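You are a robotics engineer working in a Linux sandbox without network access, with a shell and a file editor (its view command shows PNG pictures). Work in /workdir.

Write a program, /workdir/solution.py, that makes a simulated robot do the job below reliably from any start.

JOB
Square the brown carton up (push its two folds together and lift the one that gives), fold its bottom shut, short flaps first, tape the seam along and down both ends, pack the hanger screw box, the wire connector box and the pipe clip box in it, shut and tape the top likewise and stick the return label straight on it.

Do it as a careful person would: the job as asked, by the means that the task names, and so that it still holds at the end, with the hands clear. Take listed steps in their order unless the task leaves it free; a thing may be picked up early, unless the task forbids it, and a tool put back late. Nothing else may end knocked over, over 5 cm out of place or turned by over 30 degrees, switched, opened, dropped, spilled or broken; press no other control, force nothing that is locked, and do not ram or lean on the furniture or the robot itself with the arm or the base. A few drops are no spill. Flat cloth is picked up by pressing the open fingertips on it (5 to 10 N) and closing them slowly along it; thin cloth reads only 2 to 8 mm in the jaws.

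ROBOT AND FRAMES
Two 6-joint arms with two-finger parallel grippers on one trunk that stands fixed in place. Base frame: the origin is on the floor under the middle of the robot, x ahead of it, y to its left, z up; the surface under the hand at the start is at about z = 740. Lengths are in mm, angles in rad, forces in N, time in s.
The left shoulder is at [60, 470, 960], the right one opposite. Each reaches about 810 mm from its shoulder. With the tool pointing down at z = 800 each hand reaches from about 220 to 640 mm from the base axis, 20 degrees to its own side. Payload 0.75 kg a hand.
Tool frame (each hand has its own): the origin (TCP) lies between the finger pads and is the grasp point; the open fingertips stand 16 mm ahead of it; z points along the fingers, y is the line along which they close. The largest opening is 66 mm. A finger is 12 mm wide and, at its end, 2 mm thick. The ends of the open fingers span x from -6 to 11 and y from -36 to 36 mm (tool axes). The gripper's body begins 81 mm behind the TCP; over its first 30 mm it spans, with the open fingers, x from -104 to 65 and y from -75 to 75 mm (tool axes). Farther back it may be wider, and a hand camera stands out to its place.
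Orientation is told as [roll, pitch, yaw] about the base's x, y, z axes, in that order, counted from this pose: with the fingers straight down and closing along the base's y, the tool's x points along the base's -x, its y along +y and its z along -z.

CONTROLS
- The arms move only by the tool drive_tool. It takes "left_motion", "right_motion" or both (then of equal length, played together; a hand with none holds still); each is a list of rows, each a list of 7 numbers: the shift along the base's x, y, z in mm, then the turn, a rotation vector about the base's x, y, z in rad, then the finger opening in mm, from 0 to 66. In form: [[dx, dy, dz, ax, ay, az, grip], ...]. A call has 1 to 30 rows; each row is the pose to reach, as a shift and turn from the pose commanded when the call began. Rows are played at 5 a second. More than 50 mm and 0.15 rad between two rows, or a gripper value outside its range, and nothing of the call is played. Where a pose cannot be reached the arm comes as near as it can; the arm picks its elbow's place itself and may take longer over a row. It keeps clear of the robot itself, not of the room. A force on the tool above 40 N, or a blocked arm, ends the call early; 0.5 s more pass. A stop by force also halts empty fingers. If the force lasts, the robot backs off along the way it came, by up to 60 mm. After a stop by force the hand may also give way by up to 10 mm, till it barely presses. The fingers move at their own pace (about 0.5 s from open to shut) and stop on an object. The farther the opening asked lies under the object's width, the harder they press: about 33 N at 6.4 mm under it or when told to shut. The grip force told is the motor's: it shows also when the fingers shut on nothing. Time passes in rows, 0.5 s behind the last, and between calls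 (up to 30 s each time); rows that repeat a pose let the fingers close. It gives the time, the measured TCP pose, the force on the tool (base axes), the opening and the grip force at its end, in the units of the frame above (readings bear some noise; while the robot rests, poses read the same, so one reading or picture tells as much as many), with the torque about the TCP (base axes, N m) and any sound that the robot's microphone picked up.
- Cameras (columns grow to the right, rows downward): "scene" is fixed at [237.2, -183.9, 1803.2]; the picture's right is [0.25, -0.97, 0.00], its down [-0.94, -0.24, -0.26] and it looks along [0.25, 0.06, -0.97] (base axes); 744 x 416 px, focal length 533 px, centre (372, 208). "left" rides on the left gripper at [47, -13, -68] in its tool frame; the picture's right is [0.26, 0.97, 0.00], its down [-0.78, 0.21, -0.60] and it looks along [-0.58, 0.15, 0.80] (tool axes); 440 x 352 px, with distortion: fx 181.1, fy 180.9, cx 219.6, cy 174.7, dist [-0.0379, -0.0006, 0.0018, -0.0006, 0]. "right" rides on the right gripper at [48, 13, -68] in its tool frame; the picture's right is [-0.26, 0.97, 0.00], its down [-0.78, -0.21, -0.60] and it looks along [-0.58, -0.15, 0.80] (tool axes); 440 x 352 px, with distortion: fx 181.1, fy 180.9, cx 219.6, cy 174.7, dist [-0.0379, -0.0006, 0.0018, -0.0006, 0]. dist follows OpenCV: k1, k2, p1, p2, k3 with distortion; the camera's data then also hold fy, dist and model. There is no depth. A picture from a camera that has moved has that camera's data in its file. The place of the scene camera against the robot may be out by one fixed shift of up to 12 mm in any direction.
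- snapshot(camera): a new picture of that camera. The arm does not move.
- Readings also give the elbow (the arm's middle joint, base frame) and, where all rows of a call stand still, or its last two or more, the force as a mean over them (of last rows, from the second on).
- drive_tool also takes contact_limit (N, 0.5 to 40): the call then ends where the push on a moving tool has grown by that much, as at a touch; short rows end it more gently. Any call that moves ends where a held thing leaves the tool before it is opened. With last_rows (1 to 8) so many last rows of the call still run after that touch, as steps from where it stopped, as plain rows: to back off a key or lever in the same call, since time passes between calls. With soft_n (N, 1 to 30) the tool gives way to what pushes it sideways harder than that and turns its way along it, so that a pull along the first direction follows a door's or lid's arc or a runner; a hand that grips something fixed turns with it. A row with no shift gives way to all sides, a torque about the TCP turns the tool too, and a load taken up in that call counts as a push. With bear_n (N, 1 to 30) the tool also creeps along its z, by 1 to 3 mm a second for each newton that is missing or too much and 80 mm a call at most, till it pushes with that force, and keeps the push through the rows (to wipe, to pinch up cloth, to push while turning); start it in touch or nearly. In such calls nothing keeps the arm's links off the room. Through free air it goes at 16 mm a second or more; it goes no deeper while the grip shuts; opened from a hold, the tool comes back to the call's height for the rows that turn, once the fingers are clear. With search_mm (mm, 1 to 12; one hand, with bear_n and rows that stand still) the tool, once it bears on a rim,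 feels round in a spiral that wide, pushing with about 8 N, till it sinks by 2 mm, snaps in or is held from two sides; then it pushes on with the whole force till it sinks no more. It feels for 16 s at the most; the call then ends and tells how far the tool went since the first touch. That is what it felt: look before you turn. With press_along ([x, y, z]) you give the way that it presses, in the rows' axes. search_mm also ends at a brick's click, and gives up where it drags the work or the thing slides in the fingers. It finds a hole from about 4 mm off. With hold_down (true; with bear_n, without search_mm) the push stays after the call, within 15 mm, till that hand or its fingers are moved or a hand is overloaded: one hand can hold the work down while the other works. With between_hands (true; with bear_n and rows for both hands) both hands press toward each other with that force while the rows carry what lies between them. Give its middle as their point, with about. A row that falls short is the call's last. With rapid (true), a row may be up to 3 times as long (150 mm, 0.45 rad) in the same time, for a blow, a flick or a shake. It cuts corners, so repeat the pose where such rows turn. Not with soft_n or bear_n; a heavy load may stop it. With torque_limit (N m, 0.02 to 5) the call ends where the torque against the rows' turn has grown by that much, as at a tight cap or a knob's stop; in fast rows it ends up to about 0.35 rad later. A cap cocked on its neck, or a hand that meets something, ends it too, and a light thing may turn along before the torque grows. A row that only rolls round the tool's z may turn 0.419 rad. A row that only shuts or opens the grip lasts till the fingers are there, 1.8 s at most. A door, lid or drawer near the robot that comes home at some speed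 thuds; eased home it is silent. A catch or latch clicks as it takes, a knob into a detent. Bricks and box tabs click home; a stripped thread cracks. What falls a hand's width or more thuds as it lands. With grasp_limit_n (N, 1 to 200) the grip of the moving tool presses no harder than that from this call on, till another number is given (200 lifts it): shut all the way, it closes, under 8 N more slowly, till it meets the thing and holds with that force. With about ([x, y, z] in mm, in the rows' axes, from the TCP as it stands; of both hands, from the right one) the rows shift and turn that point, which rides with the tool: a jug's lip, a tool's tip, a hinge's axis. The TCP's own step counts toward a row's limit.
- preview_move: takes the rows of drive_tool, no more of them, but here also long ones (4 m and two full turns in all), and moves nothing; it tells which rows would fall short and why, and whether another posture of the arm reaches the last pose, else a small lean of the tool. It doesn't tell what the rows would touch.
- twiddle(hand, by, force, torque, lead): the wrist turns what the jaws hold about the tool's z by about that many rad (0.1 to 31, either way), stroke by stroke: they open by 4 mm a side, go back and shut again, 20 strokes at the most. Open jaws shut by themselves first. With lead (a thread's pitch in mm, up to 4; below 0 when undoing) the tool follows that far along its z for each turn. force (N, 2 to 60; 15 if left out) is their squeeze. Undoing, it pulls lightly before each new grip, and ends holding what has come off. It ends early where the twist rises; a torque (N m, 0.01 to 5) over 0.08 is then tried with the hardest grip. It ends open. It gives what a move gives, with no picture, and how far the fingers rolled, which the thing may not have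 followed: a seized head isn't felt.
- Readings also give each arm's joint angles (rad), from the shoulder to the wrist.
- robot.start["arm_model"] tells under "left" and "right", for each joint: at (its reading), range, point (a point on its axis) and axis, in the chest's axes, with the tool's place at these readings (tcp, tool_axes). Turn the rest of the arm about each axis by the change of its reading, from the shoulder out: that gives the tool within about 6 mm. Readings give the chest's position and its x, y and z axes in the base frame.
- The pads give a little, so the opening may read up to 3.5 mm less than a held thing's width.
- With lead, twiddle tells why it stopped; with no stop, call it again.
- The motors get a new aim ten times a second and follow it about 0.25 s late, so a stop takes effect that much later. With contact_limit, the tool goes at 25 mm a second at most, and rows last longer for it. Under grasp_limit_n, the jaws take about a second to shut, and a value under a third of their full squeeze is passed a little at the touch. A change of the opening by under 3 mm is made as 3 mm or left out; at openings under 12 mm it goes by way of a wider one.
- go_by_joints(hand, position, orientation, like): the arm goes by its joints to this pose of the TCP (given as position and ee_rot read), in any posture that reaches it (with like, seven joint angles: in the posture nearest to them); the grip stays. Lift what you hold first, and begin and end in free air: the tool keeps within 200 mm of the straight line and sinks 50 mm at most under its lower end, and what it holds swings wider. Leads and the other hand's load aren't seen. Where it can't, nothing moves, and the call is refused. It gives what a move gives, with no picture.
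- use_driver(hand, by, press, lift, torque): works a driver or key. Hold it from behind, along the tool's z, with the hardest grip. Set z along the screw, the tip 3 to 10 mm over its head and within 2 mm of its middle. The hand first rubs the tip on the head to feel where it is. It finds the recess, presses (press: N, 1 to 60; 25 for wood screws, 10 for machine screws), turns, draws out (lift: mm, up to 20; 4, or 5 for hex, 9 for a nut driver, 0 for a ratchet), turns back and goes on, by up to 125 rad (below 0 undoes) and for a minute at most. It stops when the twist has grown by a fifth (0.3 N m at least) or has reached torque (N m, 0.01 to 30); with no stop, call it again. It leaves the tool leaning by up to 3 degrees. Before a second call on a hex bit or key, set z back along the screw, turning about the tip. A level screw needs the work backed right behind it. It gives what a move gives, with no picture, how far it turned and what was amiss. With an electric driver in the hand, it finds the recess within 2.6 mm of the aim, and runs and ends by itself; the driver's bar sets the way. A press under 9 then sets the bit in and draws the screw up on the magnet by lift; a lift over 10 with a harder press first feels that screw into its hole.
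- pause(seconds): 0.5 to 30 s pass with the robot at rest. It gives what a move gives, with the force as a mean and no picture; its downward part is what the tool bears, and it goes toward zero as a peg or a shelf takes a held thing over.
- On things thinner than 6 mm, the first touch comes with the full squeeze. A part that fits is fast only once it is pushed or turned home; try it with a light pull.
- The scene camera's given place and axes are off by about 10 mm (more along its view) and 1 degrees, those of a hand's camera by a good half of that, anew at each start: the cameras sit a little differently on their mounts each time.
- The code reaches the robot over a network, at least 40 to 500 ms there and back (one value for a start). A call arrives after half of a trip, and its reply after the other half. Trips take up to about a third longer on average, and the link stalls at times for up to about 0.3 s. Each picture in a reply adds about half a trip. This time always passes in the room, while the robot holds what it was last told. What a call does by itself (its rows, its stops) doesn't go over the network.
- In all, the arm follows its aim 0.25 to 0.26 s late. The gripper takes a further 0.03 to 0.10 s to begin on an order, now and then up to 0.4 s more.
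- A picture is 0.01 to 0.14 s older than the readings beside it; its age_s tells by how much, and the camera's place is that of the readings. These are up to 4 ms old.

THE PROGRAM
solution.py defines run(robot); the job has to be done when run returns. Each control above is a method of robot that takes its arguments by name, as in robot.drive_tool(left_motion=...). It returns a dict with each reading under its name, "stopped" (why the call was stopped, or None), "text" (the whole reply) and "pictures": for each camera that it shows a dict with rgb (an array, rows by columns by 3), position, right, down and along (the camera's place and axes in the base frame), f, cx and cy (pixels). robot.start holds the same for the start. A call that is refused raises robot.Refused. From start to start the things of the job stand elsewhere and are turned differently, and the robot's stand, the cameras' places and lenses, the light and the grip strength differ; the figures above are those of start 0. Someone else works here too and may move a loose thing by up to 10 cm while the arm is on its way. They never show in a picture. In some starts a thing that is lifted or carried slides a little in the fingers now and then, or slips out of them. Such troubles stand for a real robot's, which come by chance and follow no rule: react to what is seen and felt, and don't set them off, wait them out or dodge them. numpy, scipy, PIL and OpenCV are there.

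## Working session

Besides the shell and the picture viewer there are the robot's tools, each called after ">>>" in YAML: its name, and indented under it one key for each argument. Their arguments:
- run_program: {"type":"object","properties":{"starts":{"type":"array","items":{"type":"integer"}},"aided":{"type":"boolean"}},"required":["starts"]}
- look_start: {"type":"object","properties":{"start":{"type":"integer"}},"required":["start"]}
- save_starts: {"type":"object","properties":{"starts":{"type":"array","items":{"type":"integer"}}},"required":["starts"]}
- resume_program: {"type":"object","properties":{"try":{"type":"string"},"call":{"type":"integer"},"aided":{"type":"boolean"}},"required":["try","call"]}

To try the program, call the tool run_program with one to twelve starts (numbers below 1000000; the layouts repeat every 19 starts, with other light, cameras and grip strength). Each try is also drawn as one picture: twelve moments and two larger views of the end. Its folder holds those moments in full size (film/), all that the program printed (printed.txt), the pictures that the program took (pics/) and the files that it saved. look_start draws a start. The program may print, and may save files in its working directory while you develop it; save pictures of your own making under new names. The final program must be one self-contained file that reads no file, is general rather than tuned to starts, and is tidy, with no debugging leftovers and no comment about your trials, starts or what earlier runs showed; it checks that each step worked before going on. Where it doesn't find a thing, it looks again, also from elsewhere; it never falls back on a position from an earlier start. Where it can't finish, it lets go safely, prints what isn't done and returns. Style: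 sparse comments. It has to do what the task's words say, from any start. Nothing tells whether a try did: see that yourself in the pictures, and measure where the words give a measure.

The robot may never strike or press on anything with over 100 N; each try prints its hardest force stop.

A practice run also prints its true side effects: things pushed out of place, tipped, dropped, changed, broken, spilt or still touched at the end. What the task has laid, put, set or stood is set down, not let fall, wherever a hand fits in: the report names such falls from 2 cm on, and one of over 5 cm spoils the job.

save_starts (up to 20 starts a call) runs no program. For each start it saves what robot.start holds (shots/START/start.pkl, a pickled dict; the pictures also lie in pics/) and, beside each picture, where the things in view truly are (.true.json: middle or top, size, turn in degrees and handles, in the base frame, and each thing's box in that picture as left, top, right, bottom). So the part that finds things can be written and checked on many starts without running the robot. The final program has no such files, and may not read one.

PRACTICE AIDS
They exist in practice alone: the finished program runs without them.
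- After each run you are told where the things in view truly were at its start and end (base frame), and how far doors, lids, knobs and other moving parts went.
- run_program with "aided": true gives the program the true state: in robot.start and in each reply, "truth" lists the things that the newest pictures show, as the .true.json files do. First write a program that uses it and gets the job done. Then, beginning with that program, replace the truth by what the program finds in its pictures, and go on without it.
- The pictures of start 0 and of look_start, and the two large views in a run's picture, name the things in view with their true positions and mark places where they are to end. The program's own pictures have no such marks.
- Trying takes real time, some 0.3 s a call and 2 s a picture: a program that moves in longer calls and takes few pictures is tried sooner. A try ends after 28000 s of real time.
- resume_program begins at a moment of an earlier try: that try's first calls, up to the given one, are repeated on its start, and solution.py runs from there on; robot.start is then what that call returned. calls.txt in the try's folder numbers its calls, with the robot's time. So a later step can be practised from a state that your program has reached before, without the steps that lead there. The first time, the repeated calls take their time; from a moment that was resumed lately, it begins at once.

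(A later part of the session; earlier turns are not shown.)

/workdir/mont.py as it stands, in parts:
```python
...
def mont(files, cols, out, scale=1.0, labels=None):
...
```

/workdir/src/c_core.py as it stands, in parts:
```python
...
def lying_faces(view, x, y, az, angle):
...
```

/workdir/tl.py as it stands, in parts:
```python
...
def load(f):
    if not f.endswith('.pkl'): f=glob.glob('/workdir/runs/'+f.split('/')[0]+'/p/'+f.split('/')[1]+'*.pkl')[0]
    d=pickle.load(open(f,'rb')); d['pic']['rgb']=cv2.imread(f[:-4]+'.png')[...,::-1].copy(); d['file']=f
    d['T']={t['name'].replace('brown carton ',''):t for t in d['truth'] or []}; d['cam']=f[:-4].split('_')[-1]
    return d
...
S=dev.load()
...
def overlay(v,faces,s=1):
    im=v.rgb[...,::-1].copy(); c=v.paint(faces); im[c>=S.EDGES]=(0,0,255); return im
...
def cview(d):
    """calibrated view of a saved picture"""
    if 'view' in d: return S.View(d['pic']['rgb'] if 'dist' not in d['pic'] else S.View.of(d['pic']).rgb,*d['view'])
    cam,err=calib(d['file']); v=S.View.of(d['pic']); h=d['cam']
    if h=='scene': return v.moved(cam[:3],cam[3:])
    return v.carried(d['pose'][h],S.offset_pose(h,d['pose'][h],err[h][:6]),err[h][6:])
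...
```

```bash
cd /workdir && for s in 19 20 21 25 26 33; do echo "--- $s"; grep -B2 'stopped on its way' runs/119_start$s/log.txt | grep -v '^--' | cut -c1-230 | head -9; done
```

```text
--- 19
== take @call 764 pics 120 clock 1396 real 2034 cpu 87
#765 L(148,397,951) lag(14,-2,-110) F(-1,-2,5) g30 {'left hand out of reach, approached as far as the arm can': "row 20 (row 20: the arm would meet the robot's body; short by 23.0 mm and 0.017 rad)"}
Trouble: an arm was stopped on its way.
== take @call 792 pics 126 clock 1452 real 2102 cpu 92
#793 L(292,310,979) lag(-10,-38,-138) F(-8,7,-2) g30 {'left hand out of reach, approached as far as the arm can': 'row 12 (row 12: joint 5 at its end (1 is at the shoulder); short by 8.0 mm and 0.052 rad
Trouble: an arm was stopped on its way.
== take @call 801 pics 129 clock 1465 real 2114 cpu 95
#802 L(151,360,899) lag(13,9,-59) F(-1,-1,4) g30 {'left hand out of reach, approached as far as the arm can': "row 22 (row 22: the arm would meet the robot's body; short by 34.0 mm and 0.0 rad)"}
Trouble: an arm was stopped on its way.
--- 20
#84 L(456,-26,822) lag(-1,-1,0) F(-7,4,3) g0 R(343,-485,780) lag(2,0,2) F(-0,-1,3) g66
#85 L(452,-25,784) lag(2,0,-3) F(2,-2,3) g0 R(342,-485,780) lag(2,0,2) F(0,-0,2) g66 {'left hand out of reach, approached as far as the arm can': 'row 16 (row 16: joint 6 at its end (1 is at the shoulder); short by 2.0 mm and 0.08
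Trouble: an arm was stopped on its way.
--- 21
flat [44847, 51107]
#225 L(456,-6,790) lag(8,-0,-14) F(4,-3,3) g0 R(286,-454,847) lag(-14,-20,-69) F(0,-2,3) g66 {'left hand out of reach, approached as far as the arm can': 'row 17 (row 17: joint 2 at its end (1 is at the shoulder); short by 19.0 mm
Trouble: an arm was stopped on its way.
flat [45598, 51702]
#263 L(456,-3,786) lag(9,-2,-9) F(3,-3,2) g0 R(286,-453,850) lag(-14,-20,-72) F(2,-2,4) g66 {'left hand out of reach, approached as far as the arm can': 'row 17 (row 17: joint 2 at its end (1 is at the shoulder); short by 10.0 mm 
Trouble: an arm was stopped on its way.
flat [44814, 51097]
#269 L(455,-4,786) lag(10,-1,-9) F(-7,3,4) g0 R(287,-454,849) lag(-14,-19,-71) F(1,-3,3) g66 {'left hand out of reach, approached as far as the arm can': 'row 17 (row 17: joint 2 at its end (1 is at the shoulder); short by 11.0 mm
Trouble: an arm was stopped on its way.
--- 25
#80 L(244,-100,819) lag(3,-12,31) F(1,-1,-12) g54
#81 L(243,-93,838) lag(347,290,84) F(2,-4,-1) g54 !!stopped in row 3 (left hand): the force on the tool passed its limit a
Trouble: an arm was stopped on its way.
#84 R(291,-470,1090) lag(-1,-1,0) F(3,0,1) g56
#86 L(236,-57,870) lag(321,271,53) F(0,-5,-0) g54 !!stopped in row 4 (left hand): the force on the tool passed its limit a
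Trouble: an arm was stopped on its way.
--- 26
  lying (347,53,744) 92 ang 21 [] err (-2,-1,0)
#209 L(343,203,792) lag(-16,0,-17) F(0,0,0) g0 R(349,-286,986) lag(22,28,-128) F(4,2,-4) g66 !!stopped in row 16 (left hand): the force on the tool passed its limit 
Trouble: an arm was stopped on its way.
  lying (344,78,744) 88 ang 9 [] err (3,18,-2)
#299 L(349,226,792) lag(-13,1,-17) F(-0,0,1) g0 R(329,-300,962) lag(20,44,-178) F(2,1,-6) g66 !!stopped in row 15 (left hand): the force on the tool passed its limit 
Trouble: an arm was stopped on its way.
--- 33
#110 L(387,-144,826) lag(3,-7,-6) F(2,-3,3) g0 R(300,-615,781) lag(-16,5,-9) F(1,-0,4) g66
#111 L(387,-142,806) lag(0,-3,-25) F(2,-3,3) g0 R(300,-614,781) lag(-2,-1,1) F(1,0,4) g66 {'left hand out of reach, approached as far as the arm can': 'row 1 (row 1: joint 2 at its end (1 is at the shoulder); short by 21.0 mm and 
Trouble: an arm was stopped on its way.
flat [6308, 7164]
#117 L(383,-142,782) lag(7,-7,-2) F(3,-4,3) g0 R(300,-612,779) lag(-15,2,-7) F(2,-2,3) g66 {'left hand out of reach, approached as far as the arm can': 'row 30 (row 30: joint 2 at its end (1 is at the shoulder); short by 8.0 mm an
Trouble: an arm was stopped on its way.
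base {'left': 255, 'right': 120}
#161 L(424,-72,873) lag(-3,-8,-1) F(8,-6,-1) g60 R(351,-417,878) lag(-25,20,-14) F(1,-0,-0) g60 !!stopped in row 18 (left hand): the force on the tool passed its limit 
Trouble: an arm was stopped on its way.
```

```bash
cd /workdir && for s in 21 23 26 33 20 25 19 28; do echo "--- $s"; sed -n '/^== 1/,/^== 2/p' runs/119_start$s/log.txt | grep 'lying\|^flat\|DRAG\|Trouble\|^room' | cut -c1-70 | head -22 | sed 's/  lying/L/; s/err (.*//' | tr '\n' '|'; echo; grep 'edges\|^room' runs/119_start$s/log.txt | head -2; done
```

```text
--- 21
L (443,-223,744) 84 ang 2 [2.0] |flat [7850, 110]|L (444,-224,744) 84 ang 2 [2.0] |DRAG ['right'] (400,-180,0) 84.5|L (397,-175,744) 83 ang 3 [2.0] |flat [14, 177]|L (397,-178,744) 83 ang 4 [2.0] |L (410,-114,744) 76 ang 17 [17.6] |flat [424, 473]|L (410,-114,744) 76 ang 18 [17.6] |L (396,-82,744) 56 ang 46 [40.6] |flat [57235, 55907]|L (393,-77,744) 58 ang 45 [40.6] |DRAG ['right'] (435,-160,0) 56.5|L (407,-146,744) 51 ang 48 [29.7] |flat [87790, 85834, 4005]|L (413,-145,744) 53 ang 48 [29.8] err ?|DRAG ['left', 'right'] (380,-150,0) 90|L (389,-202,744) 56 ang 50 [14.7] |L (376,-197,744) 56 ang 50 [10.2] |Trouble: the carton was moved.|L (377,-210,744) 56 ang 51 [10.7] |
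  edges (234,446) carton (448,-227,744) 83 label (607,135,815) 9 gun (508,-623,740) 20 ['(296,-28)', '(456,176)', '(402,29)']
room 27.5 9.7
--- 23
L (460,-298,744) 87 ang 3 [2.0] |flat [9848, 225]|L (466,-310,744) 85 ang 3 [2.0] |DRAG ['right'] (360,-290,0) 87.0|L (354,-364,744) 93 ang 3 [2.0] |flat [9097, 192]|L (353,-366,744) 93 ang 4 [2.0] |DRAG ['right'] (360,-290,0) 93.1|L (365,-290,744) 86 ang 4 [2.0] |flat [181, 358]|L (365,-289,744) 86 ang 5 [2.0] |L (392,-80,744) 87 ang 30 [44.900000000000006] |flat [11366, 2186]|L (384,-91,744) 87 ang 31 [34.9] |DRAG ['right'] (360,-50,0) 87.0|L (338,-60,744) 93 ang 5 [2.1999999999999886] |flat [478, 442]|L (339,-60,744) 94 ang 6 [2.2] |DRAG ['right'] (355,-90,0) 93.5|L (361,-96,744) 93 ang 4 [2.0999999999999943] |L (361,-95,744) 93 ang 4 [2.1] |L (329,95,744) 105 ang 17 [] |
  edges (280,306) carton (462,-310,744) 86 label (588,-30,815) 10 gun (506,-781,740) 2 ['(347,66)', '(612,-173)', '(464,-52)']
room 44.7 38.6
--- 26
L (486,-392,744) 108 ang 3 [2.0] |flat [64559, 7458]|L (485,-391,744) 108 ang 3 [2.0] |DRAG ['right'] (360,-290,0) 107.7|L (358,-288,744) 111 ang 5 [2.0] |flat [11122, 11641, 1236]|L (357,-289,744) 111 ang 5 [2.0] |DRAG ['left', 'right'] (330,-290,0) 90|L (328,-284,744) 90 ang 6 [2.0] |flat [684, 1103, 1392]|L (327,-283,744) 90 ang 7 [2.0] |L (354,-24,744) 88 ang 31 [43.599999999999994] |flat [8587, 3397]|L (346,-37,744) 89 ang 32 [35.4] |DRAG ['right'] (330,-110,0) 87.9|L (318,-134,744) 92 ang 4 [2.0999999999999943] |flat [1432, 1438]|L (318,-133,744) 92 ang 4 [2.1] |L (347,53,744) 92 ang 21 [] |Trouble: an arm was stopped on its way.|L (347,54,744) 92 ang 21 [] |flat [17285, 3412]|
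  edges (226,252) carton (486,-389,744) 109 label (553,-150,815) -16 gun (521,-764,740) 16 ['(315,-35)', '(471,53)', '(307,-212)']
room 824.2 824.2
--- 33
L (440,-266,744) 75 ang 2 [2.0] |flat [46024, 18594]|L (440,-266,744) 75 ang 1 [2.0] err ?|DRAG ['right'] (375,-320,0) 74.8|L (371,-331,744) 82 ang 1 [2.0] |flat [16771, 2065]|L (370,-331,744) 82 ang 1 [2.0] |DRAG ['right'] (360,-290,0) 82.3|L (360,-288,744) 78 ang 0 [2.0] |flat [10063, 8111]|L (360,-289,744) 79 ang 0 [2.0] |DRAG ['right'] (365,-300,0) 78.2|L (362,-299,744) 78 ang 0 [2.0] |flat [6488, 7773]|Trouble: an arm was stopped on its way.|L (362,-299,744) 79 ang 0 [2.0] |flat [6308, 7164]|Trouble: an arm was stopped on its way.|L (362,-299,744) 79 ang 1 [2.0] |flat [6308, 7164]|L (362,-299,744) 79 ang 1 [2.0] |L (387,-247,744) 78 ang 91 [90.5] err ?|
  edges (276,398) carton (440,-266,744) 75 label (504,-5,815) 31 gun (476,-649,740) -2 ['(348,94)', '(472,204)', '(363,-25)']
room 5516.4 591.8
--- 20
L (450,-162,744) 75 ang 2 [2.0] |flat [9656, 394]|L (452,-156,744) 75 ang 3 [2.0] |DRAG ['right'] (420,-170,0) 75.3|L (419,-171,744) 77 ang 2 [2.0] |flat [160, 338]|Trouble: an arm was stopped on its way.|L (418,-167,744) 76 ang 2 [2.0] |flat [207, 278]|L (419,-169,744) 76 ang 3 [2.0] |L (436,-110,744) 74 ang 90 [91.0] |Trouble: the carton slipped from the hands.|L (443,-79,744) 78 ang 86 [84.6] |
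  edges (278,450) carton (451,-161,744) 75 label (610,88,815) 13 gun (549,-559,740) 1 ['(337,87)', '(508,234)', '(495,111)']
room 52.1 19.5
--- 25
L (380,-305,744) 97 ang 3 [2.0] |flat [30043, 5039]|L (382,-305,744) 98 ang 4 [2.0] |DRAG ['right'] (330,-280,0) 97.1|L (345,-270,744) 95 ang 3 [2.0] |flat [16904, 3241]|L (346,-272,744) 96 ang 3 [2.0] |DRAG ['right'] (330,-320,0) 94.6|L (335,-331,744) 98 ang 3 [2.0] |flat [20760, 4869]|L (335,-331,744) 98 ang 4 [2.0] |DRAG ['right'] (330,-280,0) 98.2|L (324,-280,744) 102 ang 3 [2.0] |flat [7386, 6115]|L (326,-279,744) 102 ang 3 [2.0] |DRAG ['right'] (340,-280,0) 101.7|L (337,-279,744) 102 ang 2 [2.0] |flat [4741, 6172]|L (337,-280,744) 102 ang 2 [2.0] |L (336,-232,744) 98 ang 91 [91.3] |
  edges (184,238) carton (380,-305,744) 97 label (528,-129,815) 27 gun (443,-676,740) 14 ['(243,-109)', '(345,-62)', '(416,112)']
room 7788.1 2935.4
--- 19
L (519,-288,744) 90 ang 2 [2.0] |flat [47815, 177]|L (519,-289,744) 90 ang 3 [2.0] |DRAG ['right'] (385,-240,0) 90.1|L (377,-235,744) 94 ang 3 [2.0] |flat [66, 166, 320]|L (377,-235,744) 93 ang 3 [2.0] |L (374,-65,744) 93 ang 44 [46.099999999999994] |flat [2, 2002]|L (374,-66,744) 93 ang 44 [46.1] |L (383,-24,744) 92 ang 90 [] |
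  edges (286,352) carton (519,-287,744) 90 label (636,-73,815) -17 gun (538,-696,740) 10 ['(388,137)', '(433,-37)', '(336,-58)']
room 80.2 68.1
--- 28
L (467,-226,744) 95 ang 3 [2.0] |flat [24575, 194, 210]|L (467,-226,744) 95 ang 4 [2.0] |DRAG ['right'] (360,-200,0) 94.6|L (357,-192,744) 93 ang 5 [2.0] |flat [56, 218]|L (357,-192,744) 94 ang 5 [2.0] |L (355,-34,744) 93 ang 42 [43.1] |flat [129, 2131]|L (355,-35,744) 93 ang 42 [43.1] |L (350,-11,744) 97 ang 24 [26.9] |flat [446, 2187]|L (349,-12,744) 97 ang 24 [26.9] |L (350,-4,744) 101 ang 92 [91.1] err ?|
  edges (286,408) carton (467,-229,744) 95 label (565,78,815) 3 gun (579,-628,740) 15 ['(372,12)', '(396,159)', '(490,-42)']
room 38.4 15.5
```

```bash
cd /workdir && for s in 19 28; do echo "--- $s"; awk '/^flat/{n++} n==2' runs/119_start$s/log.txt | cut -c1-120 | head -38; done
```

```text
--- 19
flat [66, 166, 320]
#90 L(365,-84,787) lag(0,-2,-7) F(2,-2,3) g0 R(395,-558,781) lag(8,0,6) F(3,-1,2) g66
#91 L(364,-82,761) lag(5,-4,-0) F(-8,9,6) g0 R(395,-556,766) lag(4,-1,2) F(-3,1,4) g66
#92 L(367,-84,764) lag(5,-4,1) F(-7,9,4) g0 R(396,-556,765) lag(5,-2,4) F(-5,4,3) g66
  lying (377,-235,744) 93 ang 3 [2.0] err (5,-3,-1)
#94 L(367,-86,752) lag(4,-2,14) F(-7,9,10) g0 bear6
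#95 L(368,-87,752) lag(4,-1,0) F(-8,11,13) g0 bear6
#96 R(396,-556,755) lag(5,-2,14) F(-7,5,8) g66 bear3
#97 R(396,-556,755) lag(5,-2,0) F(-6,2,8) g66 bear3
#98 R(394,-516,756) lag(2,19,4) F(7,-13,1) g66 bear1
#99 R(394,-516,756) lag(3,18,-0) F(6,-13,0) g66 bear10
#100 R(394,-515,772) lag(4,-1,4) F(6,-13,-7) g66 bear10
#101 R(395,-513,792) lag(3,-2,4) F(7,-12,-6) g66 bear10
#102 R(395,-510,812) lag(3,-3,4) F(6,-12,-5) g66 bear10
#103 R(392,-485,851) lag(-0,-5,2) F(7,-8,-3) g66 bear7
#104 R(392,-454,884) lag(-2,-2,-1) F(7,-10,3) g66 bear7
#105 R(391,-415,909) lag(-3,-3,-1) F(2,-9,10) g66 bear7
#106 R(389,-368,925) lag(-4,-9,-3) F(2,-4,7) g66 bear7
#107 R(386,-327,927) lag(-3,-7,0) F(-7,-7,11) g66 bear7
#108 R(387,-325,927) lag(-3,-8,1) F(-0,-6,16) g66 bear14
#109 L(364,-7,844) lag(18,9,18) F(7,-10,-6) g0
#110 L(278,457,1089) lag(14,15,2) F(6,-0,3) g0
#112 R(382,-285,914) lag(3,1,7) F(-0,1,6) g66 bear18
     102 [-44.4   1.8 155.1] [-48.5   4.9 163.9]
#113 R(380,-259,874) lag(4,7,28) F(-1,-1,3) g66 bear14
     114 [-18.2   1.3 115.4] [-13.7   4.9 152.6]
#114 R(376,-228,839) lag(8,8,19) F(-7,-5,2) g66 bear10
     125 [12.1 -0.5 79.6] [ 15.5   4.9 136.1]
#115 R(378,-249,930) lag(-1,-5,9) F(1,0,-7) g66
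#116 R(295,-463,1087) lag(-5,-5,1) F(0,0,-5) g66
  lying (374,-65,744) 93 ang 44 [46.099999999999994] err (7,-1,-1)
--- 28
flat [56, 218]
#83 L(348,-41,790) lag(0,1,-6) F(3,-2,3) g0 R(374,-514,782) lag(-3,10,1) F(2,-1,3) g66
#84 L(345,-37,760) lag(3,-5,-2) F(-7,7,6) g0 R(373,-512,765) lag(3,-1,1) F(-2,1,4) g66
#85 L(348,-41,764) lag(4,-6,-0) F(-5,8,3) g0 R(373,-513,765) lag(5,-2,3) F(-6,3,5) g66
  lying (357,-192,744) 94 ang 5 [2.0] err (7,2,1)
#87 L(349,-43,750) lag(2,-4,14) F(-6,10,10) g0 bear6
#88 L(349,-43,750) lag(2,-3,0) F(-8,13,14) g0 bear6
#89 R(373,-513,757) lag(5,-2,10) F(-10,3,10) g66 bear3
#90 R(373,-513,757) lag(5,-2,0) F(-7,2,9) g66 bear3
#91 R(375,-471,758) lag(-1,16,5) F(6,-13,-0) g66 bear1
#92 R(375,-471,758) lag(-1,15,-0) F(6,-13,-0) g66 bear10
#93 R(375,-470,774) lag(-1,-1,3) F(6,-11,-8) g66 bear10
#94 R(375,-468,795) lag(-1,-2,2) F(8,-11,-7) g66 bear10
#95 R(374,-465,815) lag(0,-3,2) F(6,-10,-6) g66 bear10
#96 R(376,-440,853) lag(-2,-6,2) F(8,-7,-4) g66 bear7
#97 R(375,-409,885) lag(-2,-3,-1) F(6,-9,4) g66 bear7
#98 R(373,-373,909) lag(-2,-2,-0) F(-4,-10,12) g66 bear7
#99 R(371,-326,925) lag(-2,-8,-1) F(0,-5,8) g66 bear7
#100 R(368,-281,927) lag(-2,-9,1) F(-5,-5,10) g66 bear7
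#101 R(369,-281,927) lag(-4,-8,0) F(-4,-7,18) g66 bear14
#102 L(345,33,846) lag(15,10,13) F(6,-8,-6) g0
#103 L(280,456,1089) lag(10,12,-1) F(6,-0,4) g0
#105 R(363,-245,910) lag(3,3,12) F(1,0,4) g66 bear18
     102 [-47.5   3.6 150.5] [-47.5   6.7 164.2]
#106 R(359,-215,871) lag(7,9,28) F(-7,-5,2) g66 bear14
     114 [-18.    0.6 111.9] [-12.7   6.7 152.9]
#107 R(361,-235,962) lag(1,-6,8) F(0,1,-6) g66
#108 R(295,-463,1088) lag(-5,-7,4) F(1,1,-5) g66
  lying (355,-34,744) 93 ang 42 [43.1] err (7,4,0)
```

```bash
cd /workdir && sed -n '/def lift_fold/,/def square/p' src_bak_1530/d_steps.py | sed -n '/def overbend/,$p'; cat t2.py t3.py tl.py
```

```text
    def overbend(self, hinge):
        """Lean the walls past upright by their top, as the creases spring back."""
        k = self.carton

        def top(a):
            return tip_at(hinge + 125 * k.e + (WIDTH + 5) * (sin(a) * Z - cos(a) * k.e), aim(k.az + 180, 25))

        p, R = top(91)
        self.sync('left')
        self.shift('left', 70 * k.e + 80 * Z)
        self.jaws['left'] = 66
        self.travel({'left': [(p + 190 * k.e + 30 * Z, R), (p + 45 * Z, R)]})
        self.land('left', p + 12 * Z, R)
        self.press('left', 14, hold_down=True)
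        self.wall_angle = 92
        self.sync('right')
        self.shift('right', 60 * Z - 70 * k.e, step=20)
        self.sync('left')
        last = 91
        for a, force in (104, 18), (116, 14), (126, 10), (134, 9), (118, 3), (102, 1):
            self.shift('left', (top(a)[0] - top(last)[0]) * (1 if a > last else (.5, .5, 1)), step=10, bear_n=force, press_along=[0, 0, -1])
            if a == 134:
                self.press('left', 12, tries=2)
                self.wait(1)
            last = a
        self.withdraw(left=100 * Z - 25 * k.e, right=40 * Z)

    def square(self):
from tl import *
import sys
out=[];lab=[]
for a in sys.argv[1:]:
    d=load(a); v=cview(d); out.append(v.rgb[...,::-1]); lab.append(a)
mont(out,2,'v/a.png',1,lab)
from tl import *
import sys
out=[];lab=[]
for a in sys.argv[1:]:
    d=load(a); v=cview(d); c,az=d['carton']; z=v.facing(c,480,1.3); out.append(z.rgb[...,::-1]); lab.append(a)
mont(out,4,'v/a.png',1,lab)
"""Test data loader."""
import cv2,numpy as np,pickle,glob,os,json
from mont import mont
np.set_printoptions(precision=1,suppress=True,linewidth=200)
def load(f):
    if not f.endswith('.pkl'): f=glob.glob('/workdir/runs/'+f.split('/')[0]+'/p/'+f.split('/')[1]+'*.pkl')[0]
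    d=pickle.load(open(f,'rb')); d['pic']['rgb']=cv2.imread(f[:-4]+'.png')[...,::-1].copy(); d['file']=f
    d['T']={t['name'].replace('brown carton ',''):t for t in d['truth'] or []}; d['cam']=f[:-4].split('_')[-1]
    return d
def proj(pic,p):
    d=(np.asarray(p,float)-pic['position'])@np.array([pic['right'],pic['down'],pic['along']]).T
    return d[...,:2]/d[...,2:]*pic['f']+(pic['cx'],pic['cy'])
def crop(im,c,r,s):
    cx,cy=int(c[0]),int(c[1]); i=cv2.copyMakeBorder(im,400,400,400,400,0)
    return cv2.resize(i[cy+400-r:cy+400+r,cx+400-r:cx+400+r],None,fx=s,fy=s,interpolation=cv2.INTER_CUBIC)

if os.path.exists('/workdir/v/a.png'): os.remove('/workdir/v/a.png')
import dev,time
S=dev.load()
def true_standing(d,guess):
    T=d['T']; cs=[]
    for n,t in T.items():
        if n.endswith('flap') and 'axis' in t and abs(t['axis'][2])<.2:
            pv=np.array(t['pivot'],float); a=S.azimuth(t['axis']); long=n.split()[0] in('front','back')
            if long:
                az=S.wrap(a-90,180)+90; f=S.heading(az-90); cs.append((pv-np.sign((pv-guess.c)@f)*87*f,az))
    if not cs: return None,{}
    k=S.Thing(np.mean([c for c,_ in cs],0),np.mean([a for _,a in cs])); ang={}
    up='bottom' if guess.c[2]>850 else 'top'
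    for n in ('left','right','front','back'):
        m=f'{n} {up} flap'
        if m in T:
            q=k.local(np.array(T[m]['pivot'])); ang[('left' if q[0]>0 else 'right') if n in('left','right') else ('back' if q[1]>0 else 'front')]=T[m]['now']
    return k,ang
def overlay(v,faces,s=1):
    im=v.rgb[...,::-1].copy(); c=v.paint(faces); im[c>=S.EDGES]=(0,0,255); return im
def grey(a,lo=-1,hi=1): return cv2.applyColorMap(np.clip((a-lo)/(hi-lo)*255,0,255).astype(np.uint8),cv2.COLORMAP_TURBO)
def calib(run):
    r=int(run.split('start')[1].split('/')[0]); return pickle.load(open(f'/workdir/v/c_{r}.pkl','rb')) if os.path.exists(f'/workdir/v/c_{r}.pkl') else (np.zeros(6),{h:np.zeros(12) for h in S.HANDS})
def cview(d):
    """calibrated view of a saved picture"""
    if 'view' in d: return S.View(d['pic']['rgb'] if 'dist' not in d['pic'] else S.View.of(d['pic']).rgb,*d['view'])
    cam,err=calib(d['file']); v=S.View.of(d['pic']); h=d['cam']
    if h=='scene': return v.moved(cam[:3],cam[3:])
    return v.carried(d['pose'][h],S.offset_pose(h,d['pose'][h],err[h][:6]),err[h][6:])
def top(v,k,z,w,h,g=.5):
    e,f=np.meshgrid(np.arange(-w/2,w/2,g),np.arange(-h/2,h/2,g))
    return v.sample(v.rgb,S.level(k.c,z)+e[...,None]*k.e+f[...,None]*k.f)
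```

```bash
cd /workdir && grep 'lying' runs/119_start23/log.txt | head -5; ls runs/119_start23/p | grep scene.pkl | head -12 | tr '\n' ' '; grep -n 'def find_flat' -B32 -A40 src/c_core.py; cat tsq.py; sed -n 62,120p src/a_base.py
```

```text
  lying (460,-298,744) 87 ang 3 [2.0] err (8,77,-0)
  lying (466,-310,744) 85 ang 3 [2.0] err (13,64,-2)
  lying (354,-364,744) 93 ang 3 [2.0] err (4,1,1)
  lying (353,-366,744) 93 ang 4 [2.0] err (3,-1,1)
  lying (365,-290,744) 86 ang 4 [2.0] err (2,0,0)
0002_scene.pkl 0021_scene.pkl 0022_scene.pkl 0023_scene.pkl 0091_scene.pkl 0093_scene.pkl 0101_scene.pkl 0103_scene.pkl 0111_scene.pkl 0115_scene.pkl 0141_scene.pkl 0143_scene.pkl 333-
334-    def views(z):
335-        camera, errors = split(z)
336-        return scene.moved(camera[:3], camera[3:]), [view.carried(pose, offset_pose(h, pose, errors[h][:6]), errors[h][6:])
337-                                                     for h in HANDS for view, pose in shots[h]]
338-
339-    def misfit(z):
340-        above, below = views(z)
341-        return np.concatenate([(view.on_level(m[:, 2:4], m[:, 4]) - above.on_level(m[:, :2], m[:, 4]))[:, :2]
342-                               for view, m in zip(below, matches)])
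343-
344-    def residuals(z, scale):
345-        errors, miss = split(z)[1], misfit(z)
346-        size = np.linalg.norm(miss, axis=1, keepdims=True) / scale + 1e-9
347-        tips = [shots[h][0][0].carried(shots[h][0][1], (0 * Z, np.eye(3)), errors[h][6:]).project(FINGER_CORNERS) - corners[h]
348-                for h in HANDS]
349-        return np.r_[(miss * np.sqrt(np.log1p(size ** 2)) / size).ravel() / 6, np.ravel(tips) / 1.5, z]
350-
351-    z = np.zeros(len(spread))
352-    for reach, scale in (30, 12), (12, 4), (5, 2.5):
353-        above, below = views(z)
354-        matches = [match_grain(above, view, points, reach) for view in below]
355-        z = least_squares(residuals, z, args=(scale,), max_nfev=12, ftol=1e-4).x
356-    good = np.linalg.norm(misfit(z), axis=1) < 4
357-    log('calibrated', good.sum(), len(good), [len(m) for m in matches], z)
358-    if good.sum() < max(150, .5 * len(good)):
359-        raise Failed('the cameras do not agree')
360-    return split(z)
361-
362-
363-# ---------------------------------------------------------------- finding things
364-
365:def find_flat(scene, empty):
366-    view = carton_view(scene, empty, vec(450, -330, TABLE), 1000)
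367-
368-    def score(x):
369-        return view.score(lying_faces(view, *x, 1))
370-
371-    places = itertools.product(range(320, 640, 30), range(-480, -60, 30), range(60, 130, 10))
372-    best, x = max((maximise(score, seed, (12, 12, 4), 10, 24) for seed in sorted(places, key=score)[-4:]), key=lambda fit: fit[0])
373-    return fit_lying(scene, empty, vec(*x, 2), False)
374-
375-
376-def surprise(x, expected, spread):
377-    """A bounded price for straying from what is expected, so that clear evidence still wins."""
378-    return 220 * np.sum(1 - 1 / (1 + ((x - expected) / spread) ** 2))
379-
380-
381-def fit_lying(scene, empty, guess, wide):
382-    view = carton_view(scene, empty, vec(guess[0], guess[1] - 60, TABLE + 60), 720)
383-
384-    def score(x):
385-        return view.score(lying_faces(view, *x)) - 5 * surprise(x[3], guess[3], 8)
386-
387-    seeds = [(guess, (6, 6, 2, 3))]
388-    if wide:
389-        for turns, angles in (range(-75, 76, 15), [1]), ((-15, 0, 15), (25, 50, 70, 90)):
390-            places = [guess * (1, 1, 1, 0) + step for step in itertools.product(range(-100, 101, 50), range(-120, 121, 40), turns, angles)]
391-            seeds += [(seed, (20, 20, 6, 8)) for seed in sorted(places, key=score)[-2:]]
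392-    best, x = max((maximise(score, *seed, 12, 28) for seed in seeds), key=lambda fit: fit[0])
393-    return maximise(score, np.r_[x[:3], max(x[3], 0)], (2, 2, .7, 2), 6, 20)
394-
395-
396-def fit_standing(scene, empty, height, guess, free):
397-    """Place, turn, shear and flap angles; only the free flaps may be far from their guess."""
398-    view = carton_view(scene, empty, vec(guess[0], guess[1], height), 560)
399-    gap = bool({'front', 'back'} & set(free) and min(guess[4:6]) > 60)
400-    free = [4 + FLAPS.index(flap) for flap in free]
401-    # A long flap that is half open looks much like a shut one, so it has to show clearly.
402-    likely, doubt = (90, 2) if gap else (guess[free], 1)
403-    stiff = np.array([0, 0, 0, 40 if height == ON_BOTTOM else 6] + [1.5 * (i not in free) for i in range(4, 8)])
404-
405-    def score(x):
from tl import *
import re
S.log=lambda *a:0
L=pickle.load(open('v/layouts.pkl','rb'))
KN={0:((288,352),(538,-698,10)),1:((276,452),(551,-558,1)),2:((232,446),(511,-623,21)),3:((280,302),(532,-780,21)),4:((280,236),(507,-781,2)),5:((328,450),(544,-597,11)),6:((184,306),(443,-677,14)),7:((226,252),(520,-765,17)),8:((326,354),(533,-716,24)),13:((278,402),(528,-693,4)),14:((274,400),(477,-650,-1)),16:((234,354),(462,-689,12)),17:((286,356),(510,-690,12)),
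9:((290,430),(500,-620,10)),10:((286,334),(512,-640,27)),11:((342,432),(540,-621,-8)),12:((284,356),(493,-696,10)),15:((274,400),(544,-638,27)),18:((328,450),(544,-597,11))}
def scene(s):
    _,(c,az),(lc,laz),_=L[s]; edges,g=KN[s]; lab=S.Thing(lc,laz)
    return edges,S.Thing(c,az),lab,S.Thing(S.level(lab.at(14),740),laz,S.FEEDER),S.Thing((g[0],g[1],740),g[2],S.GUN)
if __name__=='__main__':
  for s in range(19):
    edges,k,lab,feeder,gun=scene(s); txt=''
    for st in 'square','bottom','top':
        need=S.STAGES[st]; c,p=S.plan_place(need,[feeder,*S.gun_parts(gun)],edges,k)
        gaps=[S.zone_gaps(p.c[None],p.az,need['free'],S.outlines(t))[0] for t in ([feeder],S.gun_parts(gun))]
        reach=[max(S.norm(S.level(p.at(e,f),z)-S.SHOULDER[h]) for e,f,z in need[h]) for h in S.HANDS]
        txt+=f' | {c:5.0f} ({p.c[0]:.0f},{p.c[1]:.0f},{p.az}) g{gaps[0]:.0f},{gaps[1]:.0f} r{reach[0]:.0f},{reach[1]:.0f}'
    aside=S.Thing(gun.c-90*S.Y,gun.az); c,p=S.plan_place(S.STAGES['square'],[feeder,*S.gun_parts(aside)],edges,k); txt=txt[:43]+f' ASIDE {c:.0f} ({p.c[0]:.0f},{p.c[1]:.0f},{p.az}) gunY-leftedge {gun.c[1]-edges[1]:.0f}'
    print(s,edges[0],k.c[:2].astype(int),round(k.az),txt)
def rotation(v):
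    return cv2.Rodrigues(np.array(v, float))[0]


def turn(axis, a):
    return rotation(axis * np.radians(a))


def rotvec(R):
    v = vec(R[2, 1] - R[1, 2], R[0, 2] - R[2, 0], R[1, 0] - R[0, 1]) / 2
    s, c = norm(v), (np.trace(R) - 1) / 2
    return v * np.arctan2(s, c) / s if s > 1e-9 else cv2.Rodrigues(R)[0].ravel()


def aim(az, tilt, roll=0):
    """Tool that points down, swung up by tilt toward az; at roll 0 its camera is underneath."""
    return turn(Z, az) @ turn(-Y, tilt) @ DOWN @ turn(Z, roll)


def tip_at(p, R):
    return p - TIP * R[:, 2], R


def joints(hand, p, R):
    """Joint angles for a tool pose; a pose too far away gets the stretched arm."""
    w = p - WRIST * R[:, 2] - SHOULDER[hand]
    d = np.clip(norm(w), 30, UPPER + FORE - .01)
    waist, rise = np.arctan2(w[1], w[0]), np.arctan2(norm(w[:2]), w[2])
    upper = rise - np.arccos((d * d + UPPER ** 2 - FORE ** 2) / (2 * d * UPPER)) - CRANK
    fore = rise + np.arccos((d * d + FORE ** 2 - UPPER ** 2) / (2 * d * FORE))
    M = (rotation(Z * waist) @ rotation(Y * fore)).T @ R
    return vec(waist, upper, fore - upper, np.arctan2(M[1, 2], M[0, 2]),
               np.arccos(np.clip(M[2, 2], -1, 1)), np.arctan2(M[2, 1], -M[2, 0]))


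def tool_pose(hand, q):
    p, R = SHOULDER[hand], np.eye(3)
    links = (0 * Z, vec(60, 0, 300), FORE * Z, 0 * Z, 0 * Z, WRIST * Z)
    for axis, link, a in zip((Z, Y, Y, Z, Y, Z), links, q):
        R = R @ rotation(axis * a)
        p = p + R @ link
    return p, R


def offset_pose(hand, pose, offsets):
    """The pose with every joint turned on by its offset."""
    q = joints(hand, *pose)
    (p0, R0), (p1, R1) = tool_pose(hand, q), tool_pose(hand, q + offsets)
    return pose[0] + p1 - p0, R1 @ R0.T @ pose[1]


def stretch(hand, p, R):
    return norm(p - WRIST * R[:, 2] - SHOULDER[hand])


def reaches(hand, p, R, limit=592):
    q = joints(hand, p, R)
    return stretch(hand, p, R) < limit and np.all(q > RANGE[:, 0] + .06) and np.all(q < RANGE[:, 1] - .06)
```

```bash
cd /workdir && python3 tsq.py; cat > tf.py <<'EOF'
from tl import *
import sys
out=[];lab=[]
for a in sys.argv[1:]:
    d=load(a); v=cview(d); im=v.rgb[...,::-1].copy()
    if d['carton']:
        c,az=d['carton']; im=overlay(v,S.lying_faces(v,c[0],c[1],az,2))
    out.append(im); lab.append(a)
mont(out,2,'v/a.png',1,lab)
EOF
python3 tf.py 119_start23/0021 119_start23/0091; sed -n 175,262p src/c_core.py
```

```text
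0 288 [ 513 -283] 90  |    79 (380,-240,90) g39,43 r532,393 |    ASIDE 66 (395,-270,95) gunY-leftedge -1050
1 276 [ 456 -156] 75  |    51 (365,-90,90) g41,41 r412,446 |     ASIDE 20 (390,-170,90) gunY-leftedge -1010
2 232 [ 446 -211] 85  |    70 (355,-200,90) g28,30 r485,370 |    ASIDE 21 (390,-240,90) gunY-leftedge -1069
3 280 [ 560 -323] 96  |   143 (390,-260,95) g36,43 r540,444 |    ASIDE 129 (390,-290,95) gunY-leftedge -1082
4 280 [ 452 -374] 87  |    64 (350,-300,90) g46,51 r565,408 |    ASIDE 54 (375,-300,95) gunY-leftedge -1017
5 328 [ 520 -165] 90  |    76 (385,-140,90) g38,44 r461,428 |    ASIDE 45 (435,-210,85) gunY-leftedge -1047
6 184 [ 380 -302] 98  |  9211 (330,80,85) g-6,99 r330,557 |   16 ASIDE 3151 (330,-340,90) gunY-leftedge -983
7 226 [ 490 -387] 108  |   662 (330,-310,90) g17,58 r563,401 |    ASIDE 662 (330,-310,90) gunY-leftedge -1017
8 326 [ 449 -309] 101  |    88 (370,-290,90) g25,38 r567,415 |  3 ASIDE 88 (370,-290,90) gunY-leftedge -1070
9 290 [ 460 -228] 94  |   184 (375,-190,85) g16,17 r508,387 |    ASIDE 24 (390,-220,90) gunY-leftedge -1050
10 286 [ 555 -251] 85  |   178 (385,-240,85) g27,25 r552,371 |    ASIDE 117 (390,-260,90) gunY-leftedge -974
11 342 [ 451 -205] 97  |    34 (400,-130,90) g41,40 r465,446 |    ASIDE 2 (435,-200,90) gunY-leftedge -1053
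12 284 [ 536 -283] 77  |   210 (345,-250,90) g28,33 r520,371 |    ASIDE 164 (375,-270,100) gunY-leftedge -1052
13 278 [ 450 -238] 95  |    24 (375,-230,90) g39,39 r521,383 |    ASIDE 17 (395,-270,90) gunY-leftedge -1095
14 274 [ 449 -261] 76  |  4559 (335,-220,95) g2,-2 r477,376 |  11 ASIDE 420 (335,-280,90) gunY-leftedge -1050
15 274 [ 418 -253] 114  |    11 (380,-220,90) g47,39 r516,382 |    ASIDE 4 (385,-250,90) gunY-leftedge -1038
16 234 [ 420 -265] 90  |  2175 (330,-240,95) g7,7 r491,383 |    8 ASIDE 97 (350,-300,90) gunY-leftedge -1043
17 286 [ 511 -265] 99  |   170 (345,-250,90) g28,34 r520,371 |    ASIDE 129 (360,-300,95) gunY-leftedge -1046
18 328 [ 520 -165] 90  |    76 (385,-140,90) g38,44 r461,428 |    ASIDE 45 (435,-210,85) gunY-leftedge -1047


def standing_faces(view, height, x, y, az, shear, *angles, gap=False):
    """Walls, the gap between folded short flaps, then flaps (left, right, front, back); shear turns the short walls."""
    k = Thing((x, y, height), az)
    e, f = (LENGTH / 2 + 2) * k.e, (WIDTH / 2 + 2) * heading(az - 90 + shear)
    walls, flaps = [], []
    for (middle, half, hinge), angle in zip(((e, f, 47), (-e, f, 47), (-f, e, 51), (f, e, 51)), angles):
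        out = vec(half[1], -half[0], 0) / math.sqrt(half @ half)
        out *= 1 if out @ middle > 0 else -1
        origin = k.c + middle - half + hinge * Z
        walls.append(panel(view, origin, 2 * half, (TABLE - origin[2]) * Z))
        flaps.append(panel(view, origin + .02 * half, 1.96 * half, (FLAP + 1) * (cos(angle) * Z - sin(angle) * out)))
    floor = [(panel(view, level(k.c - e - f, TABLE + 8), 2 * e, 2 * f)[0], CARDBOARD, False)] * int(height == ON_BOTTOM)
    hole = [(panel(view, k.c + 47 * Z - e / 3 - f, e / 1.5, 2 * f)[0], HOLE, False)] * gap
    order = np.argsort([min(angle, 90) + 8 * (i < 2) for i, angle in enumerate(angles)])[::-1]
    return floor + walls + hole + [flaps[i] for i in order]


def bare_wood(tones):
    light, warm = tones[0], tones[1] + tones[2]
    return (warm > .6 * np.percentile(warm, 75)) & (light > np.percentile(light, 85) - .35)


def carton_view(view, empty, point, span=520):
    """Evidence for card: steep faces are dark, level ones smooth, and all hide the wood's grain; the grey robot says nothing."""
    view = view.facing(point, span, 2.)
    tones, old = view.tones(), empty.facing(point, span, 2.).tones()
    known = cv2.erode(np.float32(old[0] > 2.5), disc(4))
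    light, warm, wood = tones[0], tones[1] + tones[2], bare_wood(tones)
    light, warm = light - np.median(light[wood]), warm / np.median(warm[wood])
    brown = ramp(warm, .3, .7) / 2 + .5
    ripple, grain = (np.clip(t - blur(t, 2), -.05, .05) for t in (tones[0], old[0]))
    rough = cv2.erode(cv2.blur(abs(ripple), (7, 7)), disc(5)) / np.median(abs(ripple[wood]))
    change = blur(np.linalg.norm(tones - old, axis=0), 1)
    same = known * np.maximum(np.clip(blur(ripple * grain, 2.5) / (blur(grain * grain, 2.5) + 6e-5), 0, 1),
                              ramp(change, .06, .025) / 2 + .5)
    lit = np.minimum(ramp(light, -1., -.5), .3 * ramp(rough, 1., .4) + .2 * known)
    dark = np.minimum(.5 * ramp(light, -.2, -.55), ramp(warm, .7, 1.2) + .3)
    regions = [brown * evidence * (1 - same) - same for evidence in (lit, dark, np.maximum(np.maximum(lit, dark), 0) * .7 - .03)]
    regions.append(np.clip(-2.5 * regions[0], -1, .3))
    contrast = steps(tones)
    contrast = np.where(known > 0, np.minimum(contrast, steps(tones - old)), contrast)
    view.weigh(regions, 7 * edge_maps(contrast, .035) * cv2.dilate(brown, disc(1)) * (.5 + known / 2))
    return view


def paint_view(view):
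    """Evidence for the paints of the small things; glare and the grey robot say nothing against a colour."""
    tones = view.tones()
    light, red, yellow = tones
    light, neutral = light - np.percentile(light, 85), ramp(abs(red) + abs(yellow), .28, .12)
    tints = [ramp(-red, -.02, .16), ramp(-yellow, -.04, .16), np.minimum(ramp(red, .18, .45), ramp(yellow, .1, .3)),
             np.minimum(ramp(red, .25, .5), ramp(yellow, .4, .2)), np.minimum(ramp(yellow, .4, .65), ramp(red, .1, .3))]
    white = np.minimum(neutral, ramp(light, -.5, -.15))
    pale = np.minimum(ramp(abs(red) + abs(yellow), .42, .18), ramp(light, -1.6, -.6))
    shades = [np.maximum(white, -.3), .5 * pale, -.8 * np.maximum(white, 0), np.minimum(neutral, ramp(light, -.25, -.55))]
    view.weigh(shades + [tint * (1 - neutral) / 2 * (light > -2.1) for tint in tints], 4 * edge_maps(steps(tones), .08))
    return view


def oblong(k, e0, e1, half, *heights):
    return np.array([(e, f, z) for z in heights for e, f in ((e0, -half), (e1, -half), (e1, half), (e0, half))]) @ k.axes + k.c


def box_faces(name, floor, x, y, az):
    (length, width, height), k = BOXES[name], Thing((x, y, floor), az)
    return [(oblong(k, -length / 2 - 6, length / 2 + 6, width / 2 + 6, height), AROUND, False),
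            (oblong(k, -length / 2, length / 2, width / 2, height), TINTS[name], True),
            (oblong(k, 6 - length / 2, length / 2 - 6, width / 2 - 6, height), PALE, True)]


def label_faces(k):
    return [(oblong(k, -LABEL[0] / 2, LABEL[0] / 2, LABEL[1] / 2, 0), WHITE, True)]


def feeder_faces(x, y, az):
    k = Thing((x, y, LABEL_HEIGHT), az)
    return [(oblong(k, -30, 82, FEEDER[1] / 2, 0, -FEEDER[2]), GREY, False)] + label_faces(k)


def drum(along, across, radius, *sides):
    return np.array([(along + radius * cos(a), across + radius * sin(a), side) for side in sides for a in range(0, 360, 24)])


# The gun's frame lies in the middle of its handle: along it, toward the roll's side, along the roll's axle.
HANDLE = np.array(list(itertools.product((-62, 62), (-11, 11), (-15, 15))), float)
ROLL, HUB, ROLLER = drum(123, 23, 53, -25, 25), drum(123, 23, 37, 0), drum(230, -31, 13, -28, 28)
```

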